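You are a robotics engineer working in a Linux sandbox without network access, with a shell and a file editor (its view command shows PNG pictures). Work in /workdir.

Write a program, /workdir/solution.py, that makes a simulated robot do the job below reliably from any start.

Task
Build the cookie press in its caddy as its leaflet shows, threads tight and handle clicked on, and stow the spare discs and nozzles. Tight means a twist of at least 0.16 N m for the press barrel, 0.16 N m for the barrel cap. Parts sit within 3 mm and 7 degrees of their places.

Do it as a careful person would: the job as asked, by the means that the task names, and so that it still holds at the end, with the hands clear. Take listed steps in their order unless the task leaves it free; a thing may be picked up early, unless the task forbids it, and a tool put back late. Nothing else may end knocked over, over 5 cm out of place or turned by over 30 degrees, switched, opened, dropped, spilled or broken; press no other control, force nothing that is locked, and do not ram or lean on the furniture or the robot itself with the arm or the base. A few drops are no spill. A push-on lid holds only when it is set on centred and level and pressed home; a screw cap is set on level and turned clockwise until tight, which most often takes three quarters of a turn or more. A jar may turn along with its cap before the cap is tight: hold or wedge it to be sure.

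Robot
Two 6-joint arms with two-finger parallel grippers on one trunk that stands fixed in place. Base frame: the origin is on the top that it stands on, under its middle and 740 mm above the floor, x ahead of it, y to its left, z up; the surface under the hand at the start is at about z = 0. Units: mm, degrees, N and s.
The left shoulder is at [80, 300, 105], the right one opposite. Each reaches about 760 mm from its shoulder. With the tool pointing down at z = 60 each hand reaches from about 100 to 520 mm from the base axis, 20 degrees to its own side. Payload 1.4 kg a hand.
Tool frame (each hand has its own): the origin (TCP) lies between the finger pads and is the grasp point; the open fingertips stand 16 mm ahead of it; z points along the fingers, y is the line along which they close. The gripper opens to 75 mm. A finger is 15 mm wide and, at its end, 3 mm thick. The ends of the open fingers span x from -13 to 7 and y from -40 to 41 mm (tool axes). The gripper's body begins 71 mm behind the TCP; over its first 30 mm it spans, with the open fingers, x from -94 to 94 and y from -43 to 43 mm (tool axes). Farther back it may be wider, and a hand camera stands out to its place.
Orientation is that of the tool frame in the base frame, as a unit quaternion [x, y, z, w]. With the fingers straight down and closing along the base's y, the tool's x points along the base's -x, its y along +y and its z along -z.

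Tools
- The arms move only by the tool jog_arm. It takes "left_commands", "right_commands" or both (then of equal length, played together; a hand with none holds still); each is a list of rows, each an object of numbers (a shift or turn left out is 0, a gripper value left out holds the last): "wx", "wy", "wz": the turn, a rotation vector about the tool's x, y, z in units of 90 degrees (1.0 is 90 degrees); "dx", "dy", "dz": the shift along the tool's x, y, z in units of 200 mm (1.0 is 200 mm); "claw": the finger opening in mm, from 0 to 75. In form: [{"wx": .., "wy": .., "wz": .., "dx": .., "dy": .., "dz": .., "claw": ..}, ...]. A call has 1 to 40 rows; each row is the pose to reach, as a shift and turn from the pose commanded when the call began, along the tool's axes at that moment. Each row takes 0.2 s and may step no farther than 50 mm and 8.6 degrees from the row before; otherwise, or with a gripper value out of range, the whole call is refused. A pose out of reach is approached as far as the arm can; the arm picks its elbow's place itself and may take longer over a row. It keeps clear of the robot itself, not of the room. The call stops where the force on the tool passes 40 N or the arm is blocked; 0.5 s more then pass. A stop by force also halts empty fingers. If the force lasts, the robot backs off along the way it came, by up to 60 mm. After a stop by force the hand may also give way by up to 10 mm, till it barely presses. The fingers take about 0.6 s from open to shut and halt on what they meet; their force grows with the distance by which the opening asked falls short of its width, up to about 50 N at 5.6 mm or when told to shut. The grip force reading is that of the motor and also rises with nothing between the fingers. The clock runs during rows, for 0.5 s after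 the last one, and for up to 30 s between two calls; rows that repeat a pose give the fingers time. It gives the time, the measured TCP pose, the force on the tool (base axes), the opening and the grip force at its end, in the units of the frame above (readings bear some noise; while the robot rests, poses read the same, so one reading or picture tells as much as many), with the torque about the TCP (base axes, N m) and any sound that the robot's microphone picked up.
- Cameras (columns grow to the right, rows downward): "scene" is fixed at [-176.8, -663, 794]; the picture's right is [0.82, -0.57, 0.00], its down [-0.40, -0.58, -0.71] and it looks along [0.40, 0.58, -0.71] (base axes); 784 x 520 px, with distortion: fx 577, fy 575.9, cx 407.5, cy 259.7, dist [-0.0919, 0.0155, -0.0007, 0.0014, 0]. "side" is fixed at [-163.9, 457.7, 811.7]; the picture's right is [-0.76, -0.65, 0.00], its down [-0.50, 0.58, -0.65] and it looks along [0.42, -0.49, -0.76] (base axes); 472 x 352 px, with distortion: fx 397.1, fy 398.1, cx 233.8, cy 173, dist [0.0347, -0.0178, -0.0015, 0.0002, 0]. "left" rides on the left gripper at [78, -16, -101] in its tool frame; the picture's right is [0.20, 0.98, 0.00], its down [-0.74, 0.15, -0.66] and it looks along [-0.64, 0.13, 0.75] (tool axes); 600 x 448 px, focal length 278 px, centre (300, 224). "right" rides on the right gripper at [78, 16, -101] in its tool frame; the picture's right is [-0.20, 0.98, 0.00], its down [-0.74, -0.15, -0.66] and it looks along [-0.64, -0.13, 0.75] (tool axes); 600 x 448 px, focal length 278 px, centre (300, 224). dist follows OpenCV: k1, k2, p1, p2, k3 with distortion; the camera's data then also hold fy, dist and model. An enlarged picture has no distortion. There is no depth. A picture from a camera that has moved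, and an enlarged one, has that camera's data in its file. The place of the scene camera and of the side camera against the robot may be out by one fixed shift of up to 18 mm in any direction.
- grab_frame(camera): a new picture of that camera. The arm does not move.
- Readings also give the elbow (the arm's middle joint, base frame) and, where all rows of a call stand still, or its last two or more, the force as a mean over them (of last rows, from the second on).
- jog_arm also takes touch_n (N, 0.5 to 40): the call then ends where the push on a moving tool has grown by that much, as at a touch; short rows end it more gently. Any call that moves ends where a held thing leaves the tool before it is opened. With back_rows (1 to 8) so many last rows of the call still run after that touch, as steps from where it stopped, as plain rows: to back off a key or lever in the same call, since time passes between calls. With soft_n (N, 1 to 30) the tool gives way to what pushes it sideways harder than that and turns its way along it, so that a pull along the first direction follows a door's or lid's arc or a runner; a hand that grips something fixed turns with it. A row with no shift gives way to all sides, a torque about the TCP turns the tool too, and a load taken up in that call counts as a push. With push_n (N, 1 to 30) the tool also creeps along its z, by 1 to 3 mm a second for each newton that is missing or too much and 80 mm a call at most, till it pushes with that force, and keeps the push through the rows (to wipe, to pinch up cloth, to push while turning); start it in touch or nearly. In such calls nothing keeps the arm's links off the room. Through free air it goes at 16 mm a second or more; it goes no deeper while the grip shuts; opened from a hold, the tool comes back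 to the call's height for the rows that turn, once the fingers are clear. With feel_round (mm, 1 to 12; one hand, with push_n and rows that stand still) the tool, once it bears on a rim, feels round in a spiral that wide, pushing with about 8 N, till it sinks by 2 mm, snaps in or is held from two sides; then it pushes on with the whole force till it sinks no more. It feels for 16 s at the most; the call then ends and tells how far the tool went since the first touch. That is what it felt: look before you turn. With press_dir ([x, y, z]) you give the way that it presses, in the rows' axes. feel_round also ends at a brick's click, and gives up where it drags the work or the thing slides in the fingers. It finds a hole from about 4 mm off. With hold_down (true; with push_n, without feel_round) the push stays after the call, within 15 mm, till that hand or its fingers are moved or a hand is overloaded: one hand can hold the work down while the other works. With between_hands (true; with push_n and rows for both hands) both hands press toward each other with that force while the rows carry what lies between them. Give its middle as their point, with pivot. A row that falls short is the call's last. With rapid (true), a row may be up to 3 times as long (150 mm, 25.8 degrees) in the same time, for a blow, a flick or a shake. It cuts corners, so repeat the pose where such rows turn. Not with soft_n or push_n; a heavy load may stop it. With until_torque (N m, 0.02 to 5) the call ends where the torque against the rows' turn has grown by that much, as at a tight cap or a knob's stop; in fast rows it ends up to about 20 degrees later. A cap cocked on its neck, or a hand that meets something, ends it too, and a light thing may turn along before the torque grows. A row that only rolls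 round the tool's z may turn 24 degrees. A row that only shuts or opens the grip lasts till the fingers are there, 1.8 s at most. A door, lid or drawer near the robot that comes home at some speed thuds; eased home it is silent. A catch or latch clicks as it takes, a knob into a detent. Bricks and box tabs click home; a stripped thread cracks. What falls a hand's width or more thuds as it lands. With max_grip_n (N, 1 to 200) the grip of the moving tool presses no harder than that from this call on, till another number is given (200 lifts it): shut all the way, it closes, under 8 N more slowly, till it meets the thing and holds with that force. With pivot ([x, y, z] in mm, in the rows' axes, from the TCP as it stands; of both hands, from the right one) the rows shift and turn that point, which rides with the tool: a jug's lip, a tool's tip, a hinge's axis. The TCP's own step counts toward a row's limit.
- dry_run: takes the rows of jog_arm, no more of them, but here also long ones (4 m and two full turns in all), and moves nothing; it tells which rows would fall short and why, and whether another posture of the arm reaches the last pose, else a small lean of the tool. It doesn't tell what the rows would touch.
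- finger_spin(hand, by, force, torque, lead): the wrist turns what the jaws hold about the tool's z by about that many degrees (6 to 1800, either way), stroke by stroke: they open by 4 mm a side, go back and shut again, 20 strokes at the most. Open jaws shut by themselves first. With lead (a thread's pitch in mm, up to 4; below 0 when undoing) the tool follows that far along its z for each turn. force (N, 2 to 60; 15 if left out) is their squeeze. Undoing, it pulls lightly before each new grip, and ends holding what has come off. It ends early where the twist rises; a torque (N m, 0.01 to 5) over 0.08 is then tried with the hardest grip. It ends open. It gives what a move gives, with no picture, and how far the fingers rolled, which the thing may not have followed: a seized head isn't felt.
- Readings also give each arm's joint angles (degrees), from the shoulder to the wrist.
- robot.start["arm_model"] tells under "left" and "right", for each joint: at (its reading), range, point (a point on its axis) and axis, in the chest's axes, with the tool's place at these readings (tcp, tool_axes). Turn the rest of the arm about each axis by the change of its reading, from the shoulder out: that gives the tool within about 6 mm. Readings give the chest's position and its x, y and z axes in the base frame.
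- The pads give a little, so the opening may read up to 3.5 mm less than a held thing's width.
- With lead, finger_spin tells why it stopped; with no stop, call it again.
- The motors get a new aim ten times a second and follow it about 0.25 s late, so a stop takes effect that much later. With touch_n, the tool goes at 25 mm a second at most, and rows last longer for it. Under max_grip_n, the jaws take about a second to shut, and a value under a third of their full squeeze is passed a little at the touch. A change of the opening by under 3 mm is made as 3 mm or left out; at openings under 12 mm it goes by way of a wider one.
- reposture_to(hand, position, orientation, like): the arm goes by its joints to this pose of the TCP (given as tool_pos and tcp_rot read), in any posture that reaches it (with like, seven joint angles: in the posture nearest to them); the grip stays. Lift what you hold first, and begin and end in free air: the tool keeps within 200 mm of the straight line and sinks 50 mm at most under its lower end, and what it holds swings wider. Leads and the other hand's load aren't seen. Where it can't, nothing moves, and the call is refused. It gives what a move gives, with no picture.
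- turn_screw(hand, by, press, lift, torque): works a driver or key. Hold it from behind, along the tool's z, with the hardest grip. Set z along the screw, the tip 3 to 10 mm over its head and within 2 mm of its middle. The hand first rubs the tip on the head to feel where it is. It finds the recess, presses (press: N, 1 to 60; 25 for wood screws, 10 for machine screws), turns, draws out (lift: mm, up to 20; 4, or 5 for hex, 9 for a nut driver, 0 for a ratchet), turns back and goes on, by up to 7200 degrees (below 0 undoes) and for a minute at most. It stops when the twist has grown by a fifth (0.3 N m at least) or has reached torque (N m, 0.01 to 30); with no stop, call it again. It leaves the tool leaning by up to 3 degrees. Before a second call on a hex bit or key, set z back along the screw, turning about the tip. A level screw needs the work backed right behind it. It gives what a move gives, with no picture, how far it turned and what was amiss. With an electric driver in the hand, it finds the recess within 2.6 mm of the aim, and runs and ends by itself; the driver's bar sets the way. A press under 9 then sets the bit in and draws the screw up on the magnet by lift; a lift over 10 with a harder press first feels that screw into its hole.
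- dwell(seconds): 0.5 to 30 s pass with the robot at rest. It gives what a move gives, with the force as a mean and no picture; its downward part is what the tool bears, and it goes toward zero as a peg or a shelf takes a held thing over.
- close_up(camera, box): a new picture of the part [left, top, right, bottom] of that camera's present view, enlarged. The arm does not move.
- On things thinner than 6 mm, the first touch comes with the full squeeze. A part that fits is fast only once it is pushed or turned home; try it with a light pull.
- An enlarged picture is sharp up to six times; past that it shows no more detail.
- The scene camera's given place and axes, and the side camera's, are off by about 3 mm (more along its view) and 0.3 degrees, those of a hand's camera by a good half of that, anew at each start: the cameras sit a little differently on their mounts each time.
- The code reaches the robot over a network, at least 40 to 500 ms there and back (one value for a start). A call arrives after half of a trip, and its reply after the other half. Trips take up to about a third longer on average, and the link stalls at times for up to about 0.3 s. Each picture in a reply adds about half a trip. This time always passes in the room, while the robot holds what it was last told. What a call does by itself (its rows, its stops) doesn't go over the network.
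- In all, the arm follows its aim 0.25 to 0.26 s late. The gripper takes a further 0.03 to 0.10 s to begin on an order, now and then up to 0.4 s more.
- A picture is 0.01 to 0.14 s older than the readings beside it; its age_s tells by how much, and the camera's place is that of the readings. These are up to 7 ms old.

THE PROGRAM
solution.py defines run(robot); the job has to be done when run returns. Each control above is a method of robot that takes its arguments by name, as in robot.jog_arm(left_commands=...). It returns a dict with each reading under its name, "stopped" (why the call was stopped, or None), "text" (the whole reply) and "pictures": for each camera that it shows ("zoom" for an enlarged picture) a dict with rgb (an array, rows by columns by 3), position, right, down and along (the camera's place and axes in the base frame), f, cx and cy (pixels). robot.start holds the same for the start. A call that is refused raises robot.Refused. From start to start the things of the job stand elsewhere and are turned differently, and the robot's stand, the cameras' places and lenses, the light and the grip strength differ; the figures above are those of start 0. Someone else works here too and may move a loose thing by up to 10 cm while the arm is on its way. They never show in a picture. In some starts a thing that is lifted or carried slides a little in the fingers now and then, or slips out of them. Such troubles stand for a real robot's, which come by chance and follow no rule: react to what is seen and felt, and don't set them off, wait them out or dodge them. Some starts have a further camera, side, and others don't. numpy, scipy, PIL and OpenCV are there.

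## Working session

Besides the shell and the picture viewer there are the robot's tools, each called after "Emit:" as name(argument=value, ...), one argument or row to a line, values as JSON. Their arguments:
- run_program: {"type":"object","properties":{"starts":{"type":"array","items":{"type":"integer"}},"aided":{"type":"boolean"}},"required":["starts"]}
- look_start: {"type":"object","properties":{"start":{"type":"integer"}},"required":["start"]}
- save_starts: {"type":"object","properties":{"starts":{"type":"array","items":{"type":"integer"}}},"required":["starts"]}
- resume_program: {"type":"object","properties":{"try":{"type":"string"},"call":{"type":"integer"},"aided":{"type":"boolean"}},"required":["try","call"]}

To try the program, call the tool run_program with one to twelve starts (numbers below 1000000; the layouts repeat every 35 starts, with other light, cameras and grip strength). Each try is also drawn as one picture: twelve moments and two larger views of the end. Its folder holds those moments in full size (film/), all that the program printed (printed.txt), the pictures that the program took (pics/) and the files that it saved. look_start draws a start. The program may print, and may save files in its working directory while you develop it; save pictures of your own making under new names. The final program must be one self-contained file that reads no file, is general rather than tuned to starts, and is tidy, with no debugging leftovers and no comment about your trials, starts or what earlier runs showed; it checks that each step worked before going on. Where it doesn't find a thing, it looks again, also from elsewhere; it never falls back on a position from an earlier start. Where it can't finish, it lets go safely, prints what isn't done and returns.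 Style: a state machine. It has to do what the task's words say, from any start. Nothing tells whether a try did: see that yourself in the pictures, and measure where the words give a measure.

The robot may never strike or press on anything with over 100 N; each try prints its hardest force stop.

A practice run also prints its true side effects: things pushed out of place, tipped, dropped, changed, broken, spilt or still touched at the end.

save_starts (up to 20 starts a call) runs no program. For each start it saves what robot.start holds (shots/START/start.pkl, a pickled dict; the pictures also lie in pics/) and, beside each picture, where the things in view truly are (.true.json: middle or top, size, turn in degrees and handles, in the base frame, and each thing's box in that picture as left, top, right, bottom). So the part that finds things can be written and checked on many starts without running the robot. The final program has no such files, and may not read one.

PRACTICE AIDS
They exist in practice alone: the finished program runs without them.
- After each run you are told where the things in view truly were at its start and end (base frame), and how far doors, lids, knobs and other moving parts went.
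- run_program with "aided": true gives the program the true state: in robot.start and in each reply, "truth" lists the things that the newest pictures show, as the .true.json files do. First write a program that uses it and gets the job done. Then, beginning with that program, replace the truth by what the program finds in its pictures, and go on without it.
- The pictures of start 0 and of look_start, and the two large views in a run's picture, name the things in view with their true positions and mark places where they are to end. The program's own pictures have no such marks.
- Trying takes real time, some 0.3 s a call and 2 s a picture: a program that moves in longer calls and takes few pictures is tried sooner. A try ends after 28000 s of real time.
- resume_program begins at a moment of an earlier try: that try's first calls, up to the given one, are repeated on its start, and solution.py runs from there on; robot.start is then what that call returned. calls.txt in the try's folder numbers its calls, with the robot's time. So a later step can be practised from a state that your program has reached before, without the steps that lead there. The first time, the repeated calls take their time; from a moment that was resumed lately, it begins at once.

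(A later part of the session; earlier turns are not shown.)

```bash
cd /workdir; cat src/c_shapes.py src/d_arm.py
```

```text
# ---------------------------------------------------------------- the parts

SLOTS = {'green': (-118, 24), 'blue': (-64, 24), 'yellow': (-118, -20), 'purple': (-64, -20)}
PEGS = [(x, y) for x in (66, 114) for y in (24, -22)]
HOLDERS = {'green': (30, 50), 'blue': (-30, 5), 'yellow': (30, 5), 'purple': (-30, 50)}
PEDESTAL = (0, -45)
DRAINER_PLACES = {'red': shift(*PEDESTAL, 18), **{paint: shift(*at, 26) @ turn(X, 90) for paint, at in HOLDERS.items()}}
DECK = 14.0


def plate(shape, half_x, half_y, top, rounding, paint):
    inner = rectangle(half_x - rounding, half_y - rounding, top - rounding)
    for start, end in zip(inner, np.roll(inner, 1, 0)):
        shape.cone(start, end, (rounding, rounding), 8.0)
    lips = [rectangle(half_x - rounding + c, half_y - rounding + c, top - rounding + s)
            for c, s, _ in polygon(rounding, 0, 16)[:5]]
    shape.solid(np.vstack(lips + [rectangle(half_x, half_y, 1)]), paint)
    shape.block(0, top, half=(half_x, half_y))


def socket(shape, at, outer, inner, bottom, top, chamfer, paint):
    rim, foot = rectangle(*outer, top, *at), rectangle(*outer, bottom, *at)
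    throat = rectangle(*inner, top - chamfer, *at)
    for loop in (rim, foot, throat):
        shape.loop(loop)
    for start, end in zip(rim, foot):
        shape.line(start, end)
    mouth = rectangle(inner[0] + chamfer, inner[1] + chamfer, top, *at)
    shape.walls([rim, foot, throat, mouth, rectangle(*inner, bottom, *at)], paint)
    shape.block(bottom, top, half=outer, at=at)


def caddy_shape():
    shape = Shape()
    plate(shape, 150, 50, DECK, 3, 'teal')
    for paint, at in SLOTS.items():
        socket(shape, at, (23.3, 5.45), (20.15, 2.35), DECK, 28, 1.5, paint)
    pocket = [hexagon(31.1, 23), hexagon(31.1, DECK), hexagon(26.4, 21), hexagon(26.4, DECK)]
    for loop in pocket:
        shape.loop(loop, 5.0)
    shape.walls(pocket + [hexagon(28.4, 23)], 'teal')
    shape.block(DECK, 23, 35)
    for x, y in PEGS:
        shape.lathe([(7.4, DECK), (7.4, 26), (5.4, 28)], 'teal', (0, 1), x, y)
        shape.block(DECK, 28, 7.4, at=(x, y))
    return shape


def drainer_shape():
    shape = Shape()
    plate(shape, 62, 75, 6, 2, 'slate')
    for at in HOLDERS.values():
        socket(shape, at, (23.5, 5.5), (21.5, 3.5), 6, 21.5, 0.1, 'slate')
    shape.block(6, 16, 14, at=PEDESTAL)
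    return shape


def disc_shape(paint):
    shape = Shape()
    shape.lathe([(20, -2), (20, 2)], paint)
    shape.block(-2, 2, 20)
    return shape


def nozzle_shape():
    shape = Shape()
    shape.lathe([(11, 0), (11, 16), (3.5, 40)], 'grey', (0, 2))
    shape.circle(2.55, 40)
    for bottom, top, radius in ((0, 20, 11), (20, 30, 8.5), (30, 40, 5.5)):
        shape.block(bottom, top, radius)
    return shape


def ring_shape():
    shape = Shape()
    foot, shoulder = hexagon(26, 0), hexagon(26, 19)
    for loop in (foot, shoulder):
        shape.loop(loop, 4.0)
    for start, end in zip(foot, shoulder):
        shape.line(start, end, 4.0)
    shape.solid(np.vstack([foot, shoulder]), 'black')
    shape.lathe([(23.5, 19), (23.5, 28)], 'black')
    shape.block(0, 19, 28)
    shape.block(19, 28, 23.5)
    return shape


def barrel_shape():
    shape = Shape()
    shape.lathe([(27.5, 0), (27.5, 14)], 'steel')
    shape.lathe([(21.5, 14), (21.5, 125)], 'steel')
    shape.circle(18.5, 125)
    shape.block(0, 14, 27.5)
    shape.block(14, 125, 21.5)
    return shape


def plunger_shape():
    shape = Shape()
    shape.lathe([(17, 0), (17, 8)], 'white')
    shape.lathe([(4.95, 8), (4.95, 158.5), (3.45, 160)], 'steel')
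    shape.block(0, 8, 17)
    shape.block(8, 160, 5)
    return shape


def cap_shape():
    shape = Shape()
    shape.lathe([(26.5, 0), (26.5, 18)], 'black')
    shape.block(0, 18, 26.5)
    return shape


def handle_shape():
    shape = Shape()
    shape.lathe([(9.8, 0), (9.8, 16)], 'red', (0,))
    shape.lathe([(18, 16)] + [(14.5 + c, 23.5 + s) for c, s, _ in polygon(3.5, 0, 12)[:4]], 'red', (0, 1, 2, 3))
    shape.block(0, 16, 9.8)
    shape.block(16, 27, 18)
    return shape


def stand_shape():
    """The plates under the arms and the foot of the mast between them."""
    shape = Shape()
    for y in (300, -300):
        shape.solid(np.vstack([rectangle(42, 106, z, 60, y) for z in (0, 4)]), 'slate')
    shape.solid(np.vstack([polygon(52, 0, 12), polygon(52, 90, 12), polygon(32, 400, 12) - [105, 0, 0]]), 'slate')
    return shape


def fingers_shape(opening):
    shape = Shape()
    sections = ((16, -6.5, 0, 1.8), (-8.6, -24.2, 0, 5.8), (-48.9, -61.5, 2.6, 21.6))
    for side in (1, -1):
        loops = [np.array([[7, inner, z], [7, outer, z], [back, outer, z], [back, inner, z]]) * [1, side, 1]
                 + [0, side * opening / 2, 0] for z, back, inner, outer in sections]
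        shape.loop(loops[0], 1.5)
        for near, far, step in zip(loops, loops[1:], (2.0, 6.0)):
            shape.solid(np.vstack([near, far]), 'black')
            for start, end in zip(near, far):
                shape.line(start, end, step)
    shape.solid(np.vstack([rectangle(50, 25 + opening / 2, z, -43) for z in (-56, -100)]), 'black')
    return shape


# ---------------------------------------------------------------- an arm and its model

UPPER_ARM, FOREARM, FOREARM_BEND, WRIST = 264.0, 252.24, 13.76, 74.0
FLANGE = shift(44, 0, 166)
JOINT_LOW = np.array([-148, -88, 2, -88, 2, -118.0])
JOINT_HIGH = np.array([173, 118, 175, 88, 178, 118.0])
JOINT_STIFFNESS = np.array([80, 80, 80, 10, 10, 10.0])
REST = np.array([0, -30, 85, 80, 90, 0.0])
LINK_MASSES = ((1, 1.24, (0, 0, 132)), (2, 0.85, (-30, 0, 122)), (3, 0.46, (0, 0, 37)), (4, 0.35, (0, 0, 5)),
               (5, 0.7, (-39, 0, -96)))

# What the readings don't know: joint offsets, joint give under weight (degrees per N m),
# and a twist each at the arm's foot and at its tool.
ERROR_GUESS = np.r_[np.zeros(6), 0, 0.05, 0.05, 0.5, 1.4, 0, 0, 0, 0, 0, -1.43, 0, np.zeros(6)]
ERROR_SPREAD = np.r_[1.5, 1.5, 1.5, 3, 3, 3, 1e-3, 0.03, 0.05, 0.25, 0.6, 1e-3,
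                     3, 3, 1.5, 0.3, 0.3, 1e-3, 2, 2, 3, 0.3, 0.3, 1e-3]


def chain(side, angles):
    """The frames of the six links, the last being the tool's."""
    q = np.moveaxis(np.asarray(angles, float), -1, 0)
    links = [shift(60, side * 300, 104.8) @ turn(Z, -side * q[0]) @ shift(20)]
    links.append(links[-1] @ turn(Y, q[1]))
    links.append(links[-1] @ shift(z=UPPER_ARM) @ turn(Y, q[2]))
    links.append(links[-1] @ shift(*turn(Y, -FOREARM_BEND)[:3, 2] * FOREARM) @ turn(Y, q[3]))
    links.append(links[-1] @ shift(z=WRIST) @ turn(X, -side * (q[4] - 90)))
    links.append(links[-1] @ turn(Z, -side * q[5]) @ FLANGE)
    return np.stack(links, -3)


def unchain(side, tool):
    """The joint angles for poses of the tool; NaN where a pose is out of reach."""
    wrist = (tool @ invert(FLANGE))[..., :3, 3] - [60, side * 300, 104.8]
    swing = heading(wrist)
    local = turn(Z, -swing) @ tool
    pitch = wrap(np.degrees(np.arctan2(local[..., 0, 2], local[..., 2, 2])) - 120) + 120
    lean = -np.degrees(np.arcsin(np.clip(local[..., 1, 2], -1, 1)))
    roll = heading((turn(X, -lean) @ turn(Y, -pitch) @ local)[..., 0])
    out = length(wrist[..., :2]) - 20 - WRIST * np.sin(np.radians(pitch))
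    up = wrist[..., 2] - WRIST * np.cos(np.radians(pitch))
    cosine = (out ** 2 + up ** 2 - UPPER_ARM ** 2 - FOREARM ** 2) / (2 * UPPER_ARM * FOREARM)
    bend = np.arccos(np.where(np.abs(cosine) <= 1, cosine, np.nan))
    shoulder = np.degrees(np.arctan2(out, up) - np.arctan2(FOREARM * np.sin(bend), UPPER_ARM + FOREARM * cosine))
    elbow = np.degrees(bend) + FOREARM_BEND
    return np.stack([-side * swing, shoulder, elbow, pitch - shoulder - elbow, 90 - side * lean, -side * roll], -1)


def joint_axes(side, links):
    """A point on each joint's axis and the axis itself."""
    points = links[..., :3, 3][..., [0, 1, 2, 3, 4, 4], :]
    points[..., 0, :] = 60, side * 300, 0
    axes = [-side * links[..., 0, :3, 2], *(links[..., i, :3, 1] for i in (1, 2, 3)),
            -side * links[..., 4, :3, 0], -side * links[..., 5, :3, 2]]
    return points, np.stack(axes, -2)


def weight_torques(side, angles):
    links = chain(side, angles)
    points, axes = joint_axes(side, links)
    torques = np.zeros(np.shape(angles))
    for link, mass, centre in LINK_MASSES:
        lever = carry(links[..., link, :, :], [centre]) - points
        torques += (np.cross(lever, [0, 0, -9.81e-3 * mass]) * axes).sum(-1) * (np.arange(6) <= link)
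    return torques


def joint_room(angles):
    """Degrees to the nearest joint limit; negative for angles that can't be had."""
    return np.nan_to_num(np.minimum(angles - JOINT_LOW, JOINT_HIGH - angles).min(-1), nan=-99)


def sphere_table(side):
    """Rows of (link, x, y, z, radius, margin, jaw); jaw tells which way a sphere goes as the fingers open."""
    rows = [(0, -20, 0, z, 48, 10, 0) for z in (-85, -45)] + [(0, -5, 0, 0, 52, 10, 0)]
    rows += [(1, 0, 0, z, 36, 15, 0) for z in range(50, 240, 36)] + [(2, -15, 0, 5, 54, 15, 0)]
    rows += [(2, -60, 0, z, 36, 15, 0) for z in range(25, 246, 44)]
    rows += [(3, 0, 0, 10, 42, 12, 0), (3, -45, 0, 50, 44, 12, 0), (4, 0, 0, 5, 40, 12, 0)]
    rows += [(5, -44, 0, z, 36, 10, 0) for z in (-140, -110)]
    rows += [(5, x, y, -80, 20, 6, 0) for x in (-76, -44, -12) for y in (-28, 0, 28)]
    rows += [(5, x, -0.2 * side * x, 0.3 * x - 140, 12, 8, 0) for x in (0, 20, 40, 60)]
    rows += [(5, 82, -16 * side, -107, 23, 8, 0)]
    for z, back, radius, count, margin in ((14.5, -6.5, 1.5, 3, 0.5), (8, -12, 1.8, 4, 1), (0, -18, 2.3, 4, 1.5),
                                           (-10, -26, 3.3, 4, 2), (-21, -37, 5.5, 4, 2), (-34, -49, 8, 4, 3),
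                                           (-48, -66, 11, 4, 3), (-61, -92, 13, 4, 4)):
        rows += [(5, x, jaw * radius, z, radius, margin, jaw)
                 for x in np.linspace(back + radius, 7 - radius, count) for jaw in (1, -1)]
    return np.array(rows, float)


class Setback(Exception):
    """A step did not work out; the job thinks again."""


def read_pose(reading, name):
    return frame(Rotation.from_quat(reading[name + '_tcp_rot']).as_matrix(), reading[name + '_tool_pos'])


def camera_pose(picture):
    return frame(np.array([picture['right'], picture['down'], picture['along']]).T, picture['position'])


def zoom_box(view, points, most=5.0):
    """The part of a view, as close_up takes it, that holds these points."""
    pixels = np.clip(view.project(points), 0, view.size)
    low, high = pixels.min(0), pixels.max(0)
    half = view.size / 2 * np.clip(((high - low) / view.size).max(), 1 / most, 1)
    middle = np.clip((low + high) / 2, half, view.size - half)
    return np.r_[middle - half, middle + half].tolist()


class Arm:
    """One arm. Joint angles are those that it reads; poses are where the tool truly is."""

    def __init__(self, robot, name, side):
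        self.robot, self.name, self.side = robot, name, side
        self.errors = ERROR_GUESS.copy()
        self.spheres = sphere_table(side)
        self.load, self.in_step, self.troubles, self.sounds = None, False, [], ''
        self.take(robot.start)
        self.goal = self.aim = self.angles
        self.picture = robot.start['pictures'][name]
        self.mount = invert(read_pose(robot.start, name)) @ camera_pose(self.picture)
        fingers = align(fingers_shape(self.opening), np.eye(4), [View(self.picture, self.mount)], [], np.eye(4),
                        (2, 2, 2, 0.15, 0.15, 0.15), widths=(6, 4, 2.5, 1.5, 1))
        self.lens = invert(fingers.pose) @ self.mount if fingers.match > 0.5 else self.mount

    def take(self, reading):
        self.angles = unchain(self.side, read_pose(reading, self.name))
        self.opening = reading[self.name + '_opening']
        self.sounds += str(reading.get('heard') or '')
        self.reading = reading

    def slack(self, angles, errors):
        return errors[:6] + errors[6:12] * weight_torques(self.side, angles)

    def ends(self, errors):
        foot = shift(60, self.side * 300)
        return nudge(foot, errors[12:18]) @ invert(foot), nudge(np.eye(4), errors[18:])

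    def links(self, angles, errors=None):
        errors = self.errors if errors is None else errors
        foot, tip = self.ends(errors)
        links = foot @ chain(self.side, angles + self.slack(angles, errors))
        links[..., 5, :, :] = links[..., 5, :, :] @ tip
        return links

    def tool(self, angles=None, errors=None):
        return self.links(self.angles if angles is None else angles, errors)[..., 5, :, :]

    def solve(self, tool):
        foot, tip = self.ends(self.errors)
        true = unchain(self.side, invert(foot) @ tool @ invert(tip))
        return true - self.slack(true - self.slack(true, self.errors), self.errors)

    def body(self, links, opening):
        """The middles of the spheres that make up the arm."""
        local = self.spheres[:, 1:4] + self.spheres[:, 6:] * [0, opening / 2, 0]
        return np.concatenate([carry(links[..., i, :, :], local[self.spheres[:, 0] == i]) for i in range(6)], -2)

    def photo(self, points=None, most=5.0):
        """A new picture of the hand's camera, enlarged on the points if there are any, and the camera's pose."""
        if points is None:
            picture = self.robot.grab_frame(camera=self.name)['pictures'][self.name]
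        else:
            box = zoom_box(View(self.picture, self.tool() @ self.lens), points, most)
            picture = self.robot.close_up(camera=self.name, box=box)['pictures']['zoom']
        self.angles = unchain(self.side, camera_pose(picture) @ invert(self.mount))
        return picture, self.tool() @ self.lens

    def look(self, points, most=5.0):
        return View(*self.photo(points, most))

    def fingers(self):
        return fingers_shape(self.opening), self.tool()

    def get_in_step(self):
        """Makes the commanded pose known again, as a stopped call leaves it open."""
        pose = chain(self.side, self.angles)[5]
        try:
            self.take(self.robot.reposture_to(hand=self.name, position=pose[:3, 3].tolist(),
                                              orientation=Rotation.from_matrix(pose[:3, :3]).as_quat().tolist()))
        except self.robot.Refused:
            return
        self.goal = self.aim = unchain(self.side, pose)
        self.in_step = True

    def send(self, path, claw=None, **options):
        """Commands the joint angles row by row; tells whether they all ran."""
        path = np.vstack([np.linspace(start, end, 2 + int(self.strides(start, end, 48, 8.4)))[1:]
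                          for start, end in zip([self.aim, *path], path)])
        for first in range(0, len(path), 40):
            part = path[first:first + 40]
            steps = invert(chain(self.side, self.aim)[5]) @ chain(self.side, part)[:, 5]
            rows = [dict(zip(('dx', 'dy', 'dz', 'wx', 'wy', 'wz'),
                             (twist_between(np.eye(4), step) / np.repeat([200, 90], 3)).tolist())) for step in steps]
            if claw is not None:
                rows = [dict(row, claw=float(claw)) for row in rows]
            self.take(self.robot.jog_arm(**{self.name + '_commands': rows}, **options))
            self.aim = part[-1]
            if self.reading['stopped'] or any('out of reach' in key for key in self.reading):
                self.goal = self.aim = self.angles
                self.in_step = False
                return False
        return True

    def strides(self, start, end, pace, swivel):
        """How many rows a straight joint move takes, if the tool may shift and turn that much in each."""
        tools = chain(self.side, np.linspace(start, end, 13))[:, 5]
        steps = invert(tools[:-1]) @ tools[1:]
        turns = np.degrees(Rotation.from_matrix(steps[:, :3, :3]).magnitude())
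        return 12 * max(length(steps[:, :3, 3]).max() / pace, turns.max() / swivel)

    def paced(self, corners, pace):
        """Rows along straight joint moves through the corners, easing in and out of each."""
        rows = []
        for start, end in zip(corners, corners[1:]):
            share = np.linspace(0, 1, 2 + int(1.3 * self.strides(start, end, pace, 8)))[1:]
            rows += list(start + (end - start) * (share - 0.04 * np.sin(2 * np.pi * share))[:, None])
        return rows

    def follow(self, corners, claw=None):
        pace = 30 if self.load else 45
        if not self.send(self.paced([self.aim] + list(corners), pace) + [corners[-1]] * 2, claw):
            raise Setback(f'the {self.name} arm was stopped on its way')
        self.goal = self.aim

    def glide(self, tool, pace=12.0):
        """Moves the tool straight to a pose, keeping the lead that the command has over the goal."""
        start = self.tool(self.goal)
        twist = twist_between(start, tool)
        count = int(np.ceil(max(length(twist[:3]) / pace, length(twist[3:]) / 5, 1)))
        self.pass_through([nudge(start, twist * k / count) for k in range(1, count + 1)])

    def stir(self, tool, radius=3.5):
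        """Circles out from a pose and back in, so that a part that has caught on a rim slips in."""
        share = np.linspace(0, 1, 25)
        offsets = radius * np.sin(np.pi * share)[:, None] * turn(Z, 1080 * share)[:, :3, X]
        self.pass_through(shift(*offsets.T) @ tool)

    def pass_through(self, tools):
        path = self.solve(np.array([*tools, tools[-1]]))
        if joint_room(path).min() < 0:
            raise Setback(f'the {self.name} arm cannot reach there')
        if not self.send(self.within_limits(path + self.aim - self.goal)):
            raise Setback(f'the {self.name} arm was stopped')
        self.goal = path[-1]

    def within_limits(self, angles):
        return np.clip(angles, JOINT_LOW + 0.1, JOINT_HIGH - 0.1)

    def settle(self, tool, pace=12.0, weights=(1, 1, 0.5, 1.5, 1.5, 1.5), within=0.7):
        """Glides to a pose in free air, then leads the command until the readings agree with it."""
        self.glide(tool, pace)
        for _ in range(3):
            here = self.tool()
            miss = twist_between(here, tool)
            if length(miss * weights) < within:
                break
            lead = self.solve(nudge(here, 0.9 * miss * np.sign(weights))) - self.angles
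            aim = self.goal + np.clip(self.aim + lead - self.goal, -1.5, 1.5)
            if not self.send(self.within_limits([aim, aim])):
                raise Setback(f'the {self.name} arm was stopped')

    def lead_for(self, force):
        """How far the command must lead the soft joints for the tool to push with that force."""
        links = chain(self.side, self.angles)
        points, axes = joint_axes(self.side, links)
        return np.degrees((axes * np.cross((links[5, :3, 3] - points) / 1000, force)).sum(1) / JOINT_STIFFNESS)

    def set_jaws(self, opening, rows=4, **options):
        if not self.send([self.aim] * rows, opening, **options):
            raise Setback(f'the {self.name} hand met something as its fingers moved')
```

```bash
cd /workdir; cat src/e_world.py src/f_plan.py
```

```text
# ---------------------------------------------------------------- things, grips and room to move

Kind = namedtuple('Kind', 'shape skin least_match grips spins rests')
Grip = namedtuple('Grip', 'pose width lean cost')

PAD = 10.0
FLIP = turn(X, 180)
ANY_SPIN = np.arange(0, 360, 5.0)
LEANS = (0, 10, 20, 30, 40, 50, 60, 70, -15, -30, -45, -60)
LYING_LEANS = (90, 110, -90)


def side_grips(width, floors, cost=0.0, leans=LEANS):
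    """Grips across a thing's axis, leaning off it, whose fingertips stay above one of the floors."""
    grips = []
    for rank, floor in enumerate(floors):
        for lean in leans:
            height = floor + (16 - PAD) * np.cos(np.radians(lean)) + 7 * abs(np.sin(np.radians(lean)))
            grips.append(Grip(shift(z=height) @ turn(Y, 180 - lean) @ shift(z=-PAD), width, lean,
                              cost + 6 * rank + 0.25 * min(abs(lean), 60) + 0.3 * np.clip(max(-lean, lean - 40), 0, 30)))
    return grips


def make_kind(shape, least_match, grips=(), spins=ANY_SPIN, rests=(np.eye(4),)):
    skin = [polygon(radius, z, 10) for _, _, middle, _, _, half, radius in shape.blocks
            for z in np.linspace(middle - half, middle + half, 2 + int(half / 8))]
    return Kind(shape, np.vstack(skin), least_match, list(grips), spins, rests)


def disc_kind(paint):
    by_faces = Grip(turn(X, 90) @ shift(z=-18), 4.0, 90, 0.0)
    return make_kind(disc_shape(paint), 0.4 if paint == 'red' else 0.3, [by_faces] + side_grips(40, [-0.4], 30),
                     rests=[shift(z=2)])


KINDS = {
    'caddy': make_kind(caddy_shape(), 0.38, spins=[0]),
    'drainer': make_kind(drainer_shape(), 0.34, spins=[0]),
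    'nozzle': make_kind(nozzle_shape(), 0.5, side_grips(22, [3.5])),
    'ring': make_kind(ring_shape(), 0.35,
                      [grip._replace(pose=turn(Z, 30) @ grip.pose) for grip in side_grips(52, [11.5])],
                      np.arange(0, 360, 60.0)),
    'barrel': make_kind(barrel_shape(), 0.55, side_grips(43, [65, 85, 45]) + side_grips(43, [50], leans=LYING_LEANS),
                        rests=[np.eye(4), shift(z=27.5) @ turn(Y, 93)]),
    'plunger': make_kind(plunger_shape(), 0.45, side_grips(10, [132, 100, 60])),
    'cap': make_kind(cap_shape(), 0.42, side_grips(53, [4])),
    'handle': make_kind(handle_shape(), 0.4, side_grips(36, [13])),
    **{paint: disc_kind(paint) for paint in ('red', *SLOTS)},
}


class Thing:
    """A part of the job. It stands on the table, rides on another thing, is in a hand or is missing."""

    def __init__(self, name):
        self.name, self.kind, self.shape = name, KINDS[name], KINDS[name].shape
        self.base = self.local = self.last_seen = self.last_place = None

    @property
    def pose(self):
        if isinstance(self.base, Arm):
            return self.base.tool() @ self.local
        return self.local if self.base is None else self.base.pose @ self.local

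    @property
    def middle(self):
        return carry(self.pose, [self.shape.middle])[0]

    @property
    def root(self):
        return self.base if isinstance(self.base, Thing) else self

    @property
    def known(self):
        return self.root.local is not None

    @property
    def standing(self):
        return self.known and not isinstance(self.base, Arm)

    def shown_by(self, fit, expected):
        """Whether a fit is good enough to be this thing; the farther from its expected pose, the better it must be."""
        distance = length((fit.pose - expected)[:3, 3])
        return fit.match > self.kind.least_match + np.clip(0.015 * (distance - 4), 0, 0.12)

    def unspun(self, pose, like):
        """The pose without any turn about the thing's own axis that can't be seen."""
        return pose @ turn(Z, heading((invert(pose) @ like)[:3, X])) if len(self.kind.spins) > 6 else pose

    def put(self, local, base=None):
        self.base, self.local = base, local

    def lose(self):
        if self.known:
            self.last_seen, self.last_place = self.middle, (self.local, self.base) if self.standing else None
        self.put(None)


def box_corners(shape, pose, margin=0.0):
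    return carry(pose, grid(*zip(shape.low - margin, shape.high + margin)))


def behind_backdrop(points):
    """Whether points lie behind the slanted plane along which leaflets lean at the back of the table."""
    return points[..., X] > 505 + 0.5 * points[..., Z]


class Furniture:
    """Whatever stands about besides the job's things, as distances in a grid of cells."""

    CELL = 10.0
    CORNER = np.array([-400.0, -1100.0, 0.0])
    CELLS = (125, 220, 70)

    def __init__(self):
        places = self.CORNER + self.CELL * np.moveaxis(np.indices(self.CELLS), 0, -1)
        x, y, z = np.moveaxis(places, -1, 0)
        self.fixed = (np.hypot(x + 0.31 * np.maximum(z - 60, 0), y) < np.where(z < 90, 50, 32)) | (x > 690)
        self.fixed |= (z < 5) & (np.abs(x - 60) < 35) & (np.abs(np.abs(y) - 300) < 100)
        self.doubtful = ((z < 195) | (behind_backdrop(places) & (z < 295))) & (x > -60) & ~self.fixed
        self.doubtful &= np.hypot(x - 60, np.abs(y) - 300) > 115
        self.places = places[self.doubtful].astype(np.float32)
        self.seen_through = np.zeros(len(self.places), bool)
        self.votes = np.zeros(len(self.places), np.int8)
        self.build([])

    def carve(self, view):
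        """Notes the cells through which the view sees the bare table or something that is known."""
        pixels = view.project(self.places)
        shown = view.shows(pixels) & (length(self.places - view.eye) < 650)
        cluttered, known = view.pick(closed(view.strange, 18), pixels), view.pick(view.known, pixels)
        ends = view.eye + (self.places - view.eye) * (view.eye[Z] / np.maximum(view.eye[Z] - self.places[:, Z:], 1))
        harmless = known | (behind_backdrop(ends) & ~behind_backdrop(self.places))
        self.seen_through |= shown & ~cluttered & ~known
        self.votes += shown * np.where(harmless, 1, -1).astype(np.int8)

    def build(self, known):
        """Keeps what no view has cleared, as far as it could stand on the table beside the known shapes."""
        low = np.flatnonzero(self.places[:, Z] < 15)
        for shape, pose in known:
            self.seen_through[low[shape.distance(carry(invert(pose), self.places[low])) < 32]] = True
        taken = np.zeros(self.CELLS, bool)
        taken[self.doubtful] = ~self.seen_through & (self.votes <= 0)
        for level in range(1, 31):
            below = taken[..., level - 1]
            taken[..., level] &= ndimage.binary_dilation(below, np.ones((3, 3))) if level % 2 else below
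        taken[..., 0] = False
        taken[..., 8:22] |= taken[..., 6:20]
        self.field = (ndimage.distance_transform_edt(~(taken | self.fixed)) * self.CELL).astype(np.float32)

    def distance(self, points):
        cells = np.moveaxis((points - self.CORNER) / self.CELL, -1, 0)
        return ndimage.map_coordinates(self.field, cells, order=1, mode='nearest')


class NoWay(Setback):
    """No free way was found, and the arm has not moved."""


class World:
    """What is known of the table, and the ways that an arm can take over it while the other one rests or holds a part."""

    JOINT_LEVERS = np.array([5, 5, 4, 3, 3, 1.5])
    WAY_MARGIN = 14.0

    def __init__(self, arms, things):
        self.arms, self.things = arms, things
        self.furniture = Furniture()
        self.random = np.random.default_rng(0)

    def named(self, name):
        return [thing for thing in self.things if thing.name == name]

    def riders(self, base):
        return [thing for thing in self.things if thing.base is base]

    def whole(self, base, without=()):
        """One shape for a thing and all that rides on it."""
        shape = Shape()
        shape.include(base.shape, np.eye(4))
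        for rider in self.riders(base):
            if rider not in without:
                shape.include(rider.shape, rider.local)
        return shape

    def shapes(self, without=()):
        return [(thing.shape, thing.pose) for thing in self.things
                if thing.known and thing not in without and thing.root not in without]

    def scene(self, without=()):
        """The shapes that may be in the way of a camera."""
        return self.shapes(without) + [arm.fingers() for arm in self.arms]

    def obstacles(self, without=()):
        """The things that stand about, and the room within which a missing one may be."""
        shapes = [(thing.shape, thing.pose) for thing in self.things if thing.standing and thing not in without]
        for thing in self.things:
            if thing.local is None and thing.last_seen is not None:
                room = Shape()
                room.enclose(grid([-130, 130], [-130, 130], [0, self.whole(thing).high[Z]]))
                room.block(0, room.high[Z], 130)
                shapes.append((room, shift(*thing.last_seen[:2])))
        return shapes

    def ground(self, spots):
        """The height of what a loose thing would rest on at these spots."""
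        heights = np.zeros(len(spots))
        for name, top in (('caddy', DECK), ('drainer', 6.0)):
            for tray in self.named(name):
                if tray.known:
                    heights[(np.abs(carry(invert(tray.pose), spots)) < tray.shape.high)[:, :2].all(1)] = top
        return heights

    def clearance(self, arm, angles, opening, obstacles, load=None):
        """How much room the arm, and the points that it carries, have beyond their margins."""
        load = np.zeros((0, 3)) if load is None else load
        spheres, as_read = (np.concatenate([arm.body(links, opening), carry(links[:, 5], load)], 1)
                            for links in (arm.links(angles), chain(arm.side, angles)))
        link, radius, margin = np.vstack([arm.spheres[:, [0, 4, 5]], np.tile([6, 0, 2], (len(load), 1))]).T
        trunk, hand, moving = link <= 1, link >= 4, link >= 2
        own = length(as_read[:, hand, None] - as_read[:, None, trunk]) - radius[hand, None] - radius[trunk]
        gaps = [np.maximum(own - 14, (own - 7) / 3)]
        spheres, size = spheres[:, moving], (radius + margin)[moving]
        gaps += [spheres[..., 2] - size, self.furniture.distance(spheres) - size - 8]
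        for other in self.arms:
            if other is not arm:
                big = other.spheres[:, 4] > 10
                theirs = other.body(other.links(other.angles if other.load else REST), 75)[big]
                gaps.append(length(spheres[:, size > 9, None] - theirs) - size[size > 9, None] - other.spheres[big, 4] - 35)
        room = np.min([gap.reshape(len(angles), -1).min(1) for gap in gaps], 0)
        for shape, pose in obstacles:
            local = carry(invert(pose), spheres)
            rows, columns = np.nonzero(((local > shape.low - size[:, None] - 30)
                                        & (local < shape.high + size[:, None] + 30)).all(-1))
            np.minimum.at(room, rows, shape.distance(local[rows, columns]) - size[columns])
        return np.minimum(room, 30)

    def route(self, arm, goal, opening):
        """Corners of a free way from the arm's angles to the goal, or None."""
        obstacles = self.obstacles() + [(other.load.shape, other.load.pose) for other in self.arms
                                        if other.load and other is not arm]
        load = carry(arm.load.local, arm.load.kind.skin) if arm.load else None
        ends = np.array([arm.angles, goal])
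        room_at_ends = self.clearance(arm, ends, opening, obstacles, load)

        def free(angles):
            from_ends = length((angles[:, None] - ends) * self.JOINT_LEVERS)
            need = np.minimum((room_at_ends - 1.5 + 0.15 * from_ends).min(1), self.WAY_MARGIN)
            return (self.clearance(arm, angles, opening, obstacles, load) >= need) & (joint_room(angles) >= 0)

        raised = grid([0], [-6, -14, -25, -40], [0, -10], [0], [0], [0])
        nodes = [*(ends[:, None] + raised).reshape(-1, 6), *(np.r_[end[0], REST[1:]] for end in ends)]
        around = ends[self.random.integers(2, size=160)] + self.random.normal([0, -14, -5, 0, 0, 0], [15, 14, 14, 10, 12, 25], (160, 6))
        nodes = np.vstack([nodes, around])
        nodes = np.vstack([ends, nodes[free(nodes)]])
        spans = length((nodes[:, None] - nodes) * self.JOINT_LEVERS)
        costs, checked = spans + 40, set()
        for _ in range(250):
            before = dijkstra(costs, indices=1, return_predecessors=True)[1]
            way = [0]
            while way[-1] > 1 or len(way) == 1:
                way.append(before[way[-1]])
            if way[-1] < 0:
                return None
            for a, b in zip(way, way[1:]):
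                if (a, b) not in checked and not free(np.linspace(nodes[a], nodes[b], 2 + int(spans[a, b] / 10))).all():
                    costs[a, b] = costs[b, a] = np.inf
                    break
                checked |= {(a, b), (b, a)}
            else:
                return nodes[way[1:]]
        return None

    def travel(self, arm, goal, opening=None):
        for other in self.arms:
            if other is not arm and not other.load and np.abs(other.angles - REST).max() > 5 and goal is not REST:
                self.travel(other, REST)
        if not arm.in_step:
            arm.get_in_step()
        corners = self.route(arm, goal, max(opening or 0, arm.opening))
        if corners is None:
            raise NoWay(f'the {arm.name} arm has no free way')
        arm.follow(corners, opening)


# ---------------------------------------------------------------- planning a transfer

Stance = namedtuple('Stance', 'cost place rise')
Transfer = namedtuple('Transfer', 'cost arm grip source target final')


def wide_opening(grip):
    return min(max(grip.width + 24, 40 if grip.width > 5 else 26), 75)


def loose_opening(grip):
    return grip.width + 11


def raised(pose, rise):
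    return shift(z=rise) @ pose


def swung(pose, centre, angle):
    """The pose, turned about the vertical through a point."""
    return shift(*centre) @ turn(Z, angle) @ shift(*-centre) @ pose


def likenesses(thing, pose):
    """The poses in which the thing looks and sits the same."""
    poses = pose @ turn(Z, thing.kind.spins)
    return np.concatenate([poses, poses @ FLIP]) if thing.kind.shape.low[Z] < 0 else poses


def stances(world, arm, thing, pose, grips, opening, lift):
    """For each numbered grip the best way to hold the thing at that pose, coming and going straight down and up."""
    places = likenesses(thing, pose)
    obstacles = world.obstacles([thing]) + [(thing.shape, pose)]
    top = carry(pose, thing.kind.skin)[:, Z].max()
    found = {}
    for number, grip in grips.items():
        tools = places @ grip.pose
        rises = np.maximum(top + 16 - carry(tools, [[-6.5, 0, 16], [7, 0, 16]])[..., Z].min(1), lift)
        angles = arm.solve(raised(tools[:, None], rises[:, None] * [0, 0.3, 0.65, 1]))
        room = joint_room(angles).min(1)
        slant = angle_between(tools[:, :3, Z], np.array([0, 0, -1]))
        able = np.flatnonzero((room > 2) & (slant < 75) & (np.ptp(angles, axis=1).max(1) < 70))
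        if not len(able):
            continue
        able = able[::1 + len(able) // 17]
        gap = world.clearance(arm, angles[able].reshape(-1, 6), opening(grip), obstacles).reshape(-1, 4)
        cost = (4 * np.maximum(7 - room[able], 0) + 3 * np.maximum(3 - gap[:, 0], 0) + 0.5 * np.maximum(12 - gap[:, 3], 0)
                + 0.15 * slant[able] + np.abs(angles[able, 0] - [0, 10, 0, 0, 90, 0]) @ [0.03, 0.12, 0, 0, 0.1, 0.04])
        for trouble in arm.troubles:
            cost += 30 * np.exp(-(length(angles[able] - trouble).min(1) / 20) ** 2)
        cost[gap.min(1) < 0] = np.inf
        if np.isfinite(cost.min()):
            best = able[cost.argmin()]
            found[number] = Stance(cost.min(), places[best], rises[best])
    return found


def swing_range(world, arm, thing, tool, centre, opening):
    """How far the hand can swing either way about the vertical through the centre."""
    turns = np.arange(-100, 101, 5)
    angles = arm.solve(swung(tool, centre, turns))
    free = joint_room(angles) > 4
    free[free] = world.clearance(arm, angles[free], opening, world.obstacles([thing])) > 0 if free.any() else []
    return turns[(turns < 0) & ~free].max(initial=-105) + 5, turns[(turns > 0) & ~free].min(initial=105) - 5


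def free_spots(world, thing, near):
    """Open places on the table, those on the way between the near points first."""
    others = world.obstacles([thing])
    ys = [pose[Y, 3] for _, pose in world.obstacles()]
    spots = grid(np.arange(130, 480, 35.0), np.arange(min(ys) - 40, max(ys) + 40, 35.0), [8.0])
    gap = np.min([world.furniture.distance(spots + [0, 0, 25]) - 25]
                 + [shape.distance(carry(invert(pose), spots)) for shape, pose in others], 0) - thing.shape.high[X]
    reach = np.min([np.abs(length(spots[:, :2] - [60, arm.side * 300]) - 300) for arm in world.arms], 0)
    cost = sum(length(spots - point) for point in near) + 5 * np.maximum(80 - gap, 0) + reach
    return spots[gap > 30][np.argsort(cost[gap > 30])]


def stops_for(world, thing, goal):
    """Poses on the table where the thing could be set down on its way: upright first, then lying too."""
    spots = free_spots(world, thing, [thing.middle, goal[:3, 3]])
    upright, *lying = thing.kind.rests
    for spot in spots[:12]:
        yield shift(*spot[:2]) @ upright
    for number, spot in enumerate(spots[:90:2]):
        for rest in [upright] + lying:
            pose = turn(Z, 137.0 * number) @ rest
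            pose = shift(*spot[:2] - carry(pose, [thing.shape.middle])[0, :2]) @ pose
            skin = carry(pose, thing.kind.skin)
            if all(shape.distance(carry(invert(at), skin)).min() > 25 for shape, at in world.obstacles([thing])):
                yield pose


def plan_transfer(world, thing, step, goal, held=None):
    """The next move of the thing: to its goal, or to a stop where it can be taken anew.

    For a thing in a hand, held is the grip that the hand has on it.
    """
    grips = dict(enumerate(thing.kind.grips + ([held] if held else [])))

    def holds(pose, some, opening, rise):
        return {(arm, number): stance for arm in world.arms
                for number, stance in stances(world, arm, thing, pose, some, opening, rise).items()}

    if held:
        sources = {(thing.base, len(grips) - 1): Stance(0.0, thing.pose, 0.0)}
    else:
        sources = holds(thing.pose, grips, wide_opening, max(step.lift, 40) if thing.root.name == 'caddy' else 40)
    fitting = {number: grip for number, grip in grips.items() if step.leans[0] <= grip.lean <= step.leans[1]}
    onward = {}
    for (arm, number), stance in holds(goal, fitting, loose_opening, step.lift).items():
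        grip = grips[number]
        cost = stance.cost + grip.cost + step.awkwardness(world, arm, thing, stance.place @ grip.pose, grip)
        if np.isfinite(cost):
            onward[arm, number] = cost, stance, True
    stops, poses, best, patience = [], stops_for(world, thing, goal), None, 8
    while sources and onward and patience:
        for stop in stops + stops:
            rest = min([stance.cost + onward[hold][0] for hold, stance in stop.items()
                        if hold in onward and grips[hold[1]] is not held], default=np.inf)
            for hold, stance in stop.items():
                cost = stance.cost + grips[hold[1]].cost + 50 + rest
                if cost < onward.get(hold, [np.inf])[0]:
                    onward[hold] = cost, stance, False
        best = min((Transfer(stance.cost + onward[hold][0], hold[0], grips[hold[1]], stance, *onward[hold][1:])
                    for hold, stance in sources.items() if hold in onward), key=lambda plan: plan.cost, default=None)
        pose = next(poses, None)
        if pose is None or (best and best.final and best.cost < 90):
            break
        stops.append(holds(pose, grips, wide_opening, 40))
        patience -= best is not None
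    return best
```

```bash
cd /workdir; cat src/g_sight.py
```

```text
# ---------------------------------------------------------------- looking about

RESTING = (12, 12, 1.5, 0.5, 0.5, 10)
UNCALIBRATED = (15, 15, 15, 4, 4, 5)
PEERING = 12.0


def relocate(shape, pose, view, scene, reach=20.0, turns=(0,), leeway=RESTING):
    """Fits a thing that should rest about at that pose."""
    middle, count = carry(pose, [shape.middle])[0], 1 if shape.reach > 90 else 4
    starts = [found for angle in turns for found in slide(shape, swung(pose, middle, angle), view, scene, reach, count)]
    fits = []
    for best in peaks(np.array([score for score, _ in starts]), np.array([start[:3, 3] for _, start in starts]), 2, count):
        start = starts[best][1]
        ray = carry(start, [shape.middle])[0] - view.eye
        if ray[Z] < -0.3 * length(ray):
            start = shift(*ray * (pose[Z, 3] - start[Z, 3]) / ray[Z]) @ start
        fits.append(align(shape, start, [view], scene, raised(start, pose[Z, 3] - start[Z, 3]), leeway))
    return max(fits, key=lambda fit: fit.match)


def levelled(seen, rest):
    """The rest pose, moved over the table to where the thing is seen."""
    spin = (seen[:3, :3] @ rest[:3, :3].T)[:2, :2]
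    pose = turn(Z, np.degrees(np.arctan2(spin[1, 0] - spin[0, 1], np.trace(spin)))) @ rest
    pose[:2, 3] = seen[:2, 3]
    return pose


class Lookout:
    """Postures from which an arm's camera can look at the table."""

    def __init__(self, world, arm):
        self.world, self.arm, self.visited = world, arm, []
        angles = world.random.uniform([-115, -45, 45, 35, 40, -100], [115, 50, 140, 83, 140, 100], (14000, 6))
        tools = chain(arm.side, angles)[:, 5]
        self.angles = angles[(tools[:, Z, 3] > 110) & (tools[:, Z, 3] < 400) & (tools[:, Z, Z] < -0.35)]
        self.view = Overview(arm.picture, arm.lens, [(fingers_shape(PEERING), np.eye(4))], np.zeros((0, 3)), np.zeros(0))

    def sharpness(self, points, angles=None):
        """For each posture and point: 0 if the point is out of sight, and nearer 1 the better it is seen."""
        angles = self.angles if angles is None else angles
        if len(angles) > 200:
            return np.vstack([self.sharpness(points, some) for some in np.array_split(angles, len(angles) // 150)])
        tools = self.arm.tool(angles)
        pixels = self.view.project(carry(invert(tools), points))
        sight = points - (tools @ self.arm.lens)[:, None, :3, 3]
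        steep = -sight[..., Z] / length(sight)
        shown = self.view.holds(pixels, 25) & self.view.shows(pixels)
        return (shown * np.clip(2.5 * steep - 0.4, 0, 1) * np.minimum(300 / length(sight), 1)).astype(np.float32)

    def novelty(self):
        """Nearer 1 the more a posture differs from those visited lately."""
        visited = np.reshape(self.visited[-8:], (-1, 6))
        return length((self.angles[:, None] - visited) * [1, 1, 1, 1, 1, 0.5]).min(1, initial=70) / 70

    def go(self, merit):
        """Moves to the best posture that can be reached; tells whether there was one."""
        arm, world = self.arm, self.world
        merit = merit - 1e-4 * merit.max() * length((self.angles - arm.angles) * World.JOINT_LEVERS)
        for batch in np.array_split(np.argsort(-merit), len(merit) // 200)[:15]:
            batch = batch[merit[batch] > 0]
            if not len(batch):
                break
            for best in batch[world.clearance(arm, self.angles[batch], 75, world.obstacles()) > 12][:3]:
                try:
                    world.travel(arm, self.angles[best], None if arm.load else PEERING)
                except NoWay:
                    continue
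                self.visited.append(self.angles[best])
                return True
        return False

    def face(self, points, axes=()):
        """Moves to a new view of the points, aslant to the axes and past an arm that holds something."""
        merit = self.sharpness(points).mean(1) * self.novelty()
        sights = unit((self.arm.tool(self.angles) @ self.arm.lens)[:, :3, 3] - points.mean(0))
        for axis in axes:
            merit *= 0.1 + np.abs(np.sin(2 * np.radians(angle_between(sights, axis))))
        for other in self.world.arms:
            if other.load and other is not self.arm:
                balls = other.body(other.links(other.angles), other.opening) - points.mean(0)
                beside = np.sqrt(np.maximum(length(balls) ** 2 - np.maximum(sights @ balls.T, 0) ** 2, 0))
                merit *= np.clip((beside - other.spheres[:, 4])[:, other.spheres[:, 4] > 10].min(1) / 25, 0.02, 1)
        return self.go(merit)


class Survey:
    """Looks over the table with the hands' cameras, to find things and to chart what else stands there."""

    PLACES = grid(np.arange(-20, 660, 35.0), np.arange(-900, 720, 35.0), [0.0])

    def __init__(self, world):
        self.world, self.views, self.stand = world, [], [(stand_shape(), np.eye(4))]
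        self.lookouts = {arm: Lookout(world, arm) for arm in world.arms}

    def overview(self, arm):
        picture, pose = arm.photo()
        balls, radii = [], []
        for other in self.world.arms:
            big = (other.spheres[:, 4] > 10) & ((other.spheres[:, 0] < 5) | (other is not arm))
            balls.append(other.body(other.links(other.angles), other.opening)[big])
            radii.append(other.spheres[big, 4] + 5)
        hand = [arm.fingers()] + [(thing.shape, thing.pose) for thing in self.world.riders(arm)]
        return Overview(picture, pose, hand, np.vstack(balls), np.concatenate(radii))

    def tour(self, interest, stops):
        """Goes to the lookouts that show most of the places of interest, and yields each arm and its view."""
        prospects = {arm: np.minimum(lookout.sharpness(self.PLACES), 0.6) for arm, lookout in self.lookouts.items()}
        seen = np.zeros(len(self.PLACES))
        for _ in range(stops):
            gains = {arm: np.maximum(prospect - seen, 0) @ interest * np.minimum(2 * self.lookouts[arm].novelty(), 1)
                     for arm, prospect in prospects.items()}
            able = (arm for arm in sorted(gains, key=lambda arm: -gains[arm].max())
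                    if gains[arm].max() > 0.012 * interest.sum() and self.lookouts[arm].go(gains[arm]))
            arm = next(able, None)
            if arm is None:
                return
            view = self.overview(arm)
            yield arm, view
            sharp = self.lookouts[arm].sharpness(self.PLACES, arm.angles[None])[0]
            seen = np.maximum(seen, sharp * view.shows(view.project(self.PLACES)))

    def nearness(self, points, reach):
        return np.exp(-(length(self.PLACES[:, None, :2] - np.array(points)[:, :2]).min(1) / reach) ** 2)

    def search(self, wanted, interest, stops, leeway=RESTING):
        for arm, view in self.tour(interest, stops):
            self.views.append(view)
            for name in dict.fromkeys(thing.name for thing in wanted if not thing.known):
                self.spot(arm, view, [thing for thing in wanted if thing.name == name and not thing.known], leeway)
            view.slopes.clear()
            if all(thing.known for thing in wanted):
                return

    def spot(self, arm, view, missing, leeway):
        """Looks closely at the likeliest places for missing things of one kind."""
        world, kind, shape = self.world, missing[0].kind, self.world.whole(missing[0])
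        view.explain(world.shapes() + self.stand)
        pitch = np.clip(np.median(shape.high - shape.low) / 10, 3, 10)
        table = grid(np.arange(-50, 660, pitch), np.arange(-950, 750, pitch), [0.0])
        table[:, Z] = world.ground(table)
        near_solid, candidates = grown(view.solid, 3), []
        for rest in kind.rests:
            middles = table + [0, 0, carry(rest, [shape.middle])[0, Z]]
            pixels = view.project(middles)
            spots = table[view.shows(pixels) & view.pick(near_solid, pixels) & (length(middles - view.eye) < 620)]
            period = 360 / len(kind.spins) if rest is kind.rests[0] else 360
            scores, poses = view.sweep(shape, rest, spots, np.arange(0, period, np.clip(800 / shape.reach, 6, 20)))
            candidates += [(scores[best], poses[best], period) for best in peaks(scores, spots, 0.5 * shape.reach + 15, 5)
                           if scores[best] > np.interp(shape.reach, [30, 100], [0.25, 0.13])]
        for score, guess, period in sorted(candidates, key=lambda found: -found[0])[:len(missing) + 1]:
            middle = carry(guess, [shape.middle])[0]
            if not missing or any(length(thing.middle - middle) < 18 for thing in world.things if thing.standing):
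                continue
            close = arm.look(box_corners(shape, guess, 15 + 0.15 * shape.reach), 4)
            fit = max((relocate(shape, swung(guess, middle, angle), close, world.scene(), 10 + 0.1 * shape.reach,
                                (-5, 0, 5) if period > 15 else (0,), leeway) for angle in np.arange(0, period, 180)), key=lambda fit: fit.match)
            trace('spot', missing[0], close, shape, fit, score=score)
            if fit.match > 0.6:
                missing.pop().put(levelled(fit.pose, guess))

    def chart(self, near=(), stops=0):
        """Brings the furniture up to date, and looks again at what is in doubt near some points."""
        world = self.world
        for view in self.views:
            view.explain(world.shapes() + self.stand)
            world.furniture.carve(view)
        self.views = []
        world.furniture.build([(thing.shape, thing.pose) for thing in world.things if thing.standing])
        if stops:
            doubt = world.furniture.distance(self.PLACES + [0, 0, 70]) < 25
            self.views = [view for _, view in self.tour(self.nearness(near, 130) * doubt, stops)]
            self.chart()


class Calibration:
    """A Kalman filter over both arms' errors and the caddy's place, fed with views of the caddy."""

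    def __init__(self, arms, caddy):
        self.arms, self.caddy = arms, caddy
        self.spread = np.diag(np.r_[ERROR_SPREAD, ERROR_SPREAD, 20, 20, 5] ** 2)

    def forget_caddy(self):
        self.spread[-3:] = self.spread[:, -3:] = 0
        self.spread[-3:, -3:] = np.diag([60, 60, 20]) ** 2

    def update(self, arm, view, fit):
        in_camera = invert(view.pose) @ fit.pose
        size = len(ERROR_GUESS)
        first = size * self.arms.index(arm)
        used = np.r_[first:first + size, -3:0]

        def caddy_pose(step):
            return nudge(self.caddy.pose, np.r_[step[-3:-1], 0, 0, 0, step[-1]])

        def miss(step):
            return twist_between(caddy_pose(step), arm.tool(errors=arm.errors + step[first:first + size]) @ arm.lens @ in_camera)

        step = np.zeros(len(self.spread))
        for _ in range(2):
            now, slopes = miss(step), np.zeros((6, len(step)))
            slopes[:, used] = np.transpose([(miss(step + 0.01 * way) - now) * 100 for way in np.eye(len(step))[used]])
            by_joints = slopes[:, first:first + 6] * [0.1, 0.04, 0.04, 0.08, 0.1, 0.1]
            noise = 4 * fit.spread + by_joints @ by_joints.T + np.diag([0.3, 0.3, 0.3, 0.05, 0.05, 0.05]) ** 2
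            weight = invert(slopes @ self.spread @ slopes.T + noise)
            surprise = slopes @ step - now
            gain = self.spread @ slopes.T @ weight
            step = gain @ surprise
        if surprise @ weight @ surprise > 40:
            return False
        self.spread = self.spread - gain @ slopes @ self.spread
        self.caddy.put(caddy_pose(step))
        for other, change in zip(self.arms, step[:-3].reshape(2, -1)):
            other.errors = other.errors + change
        return True
```

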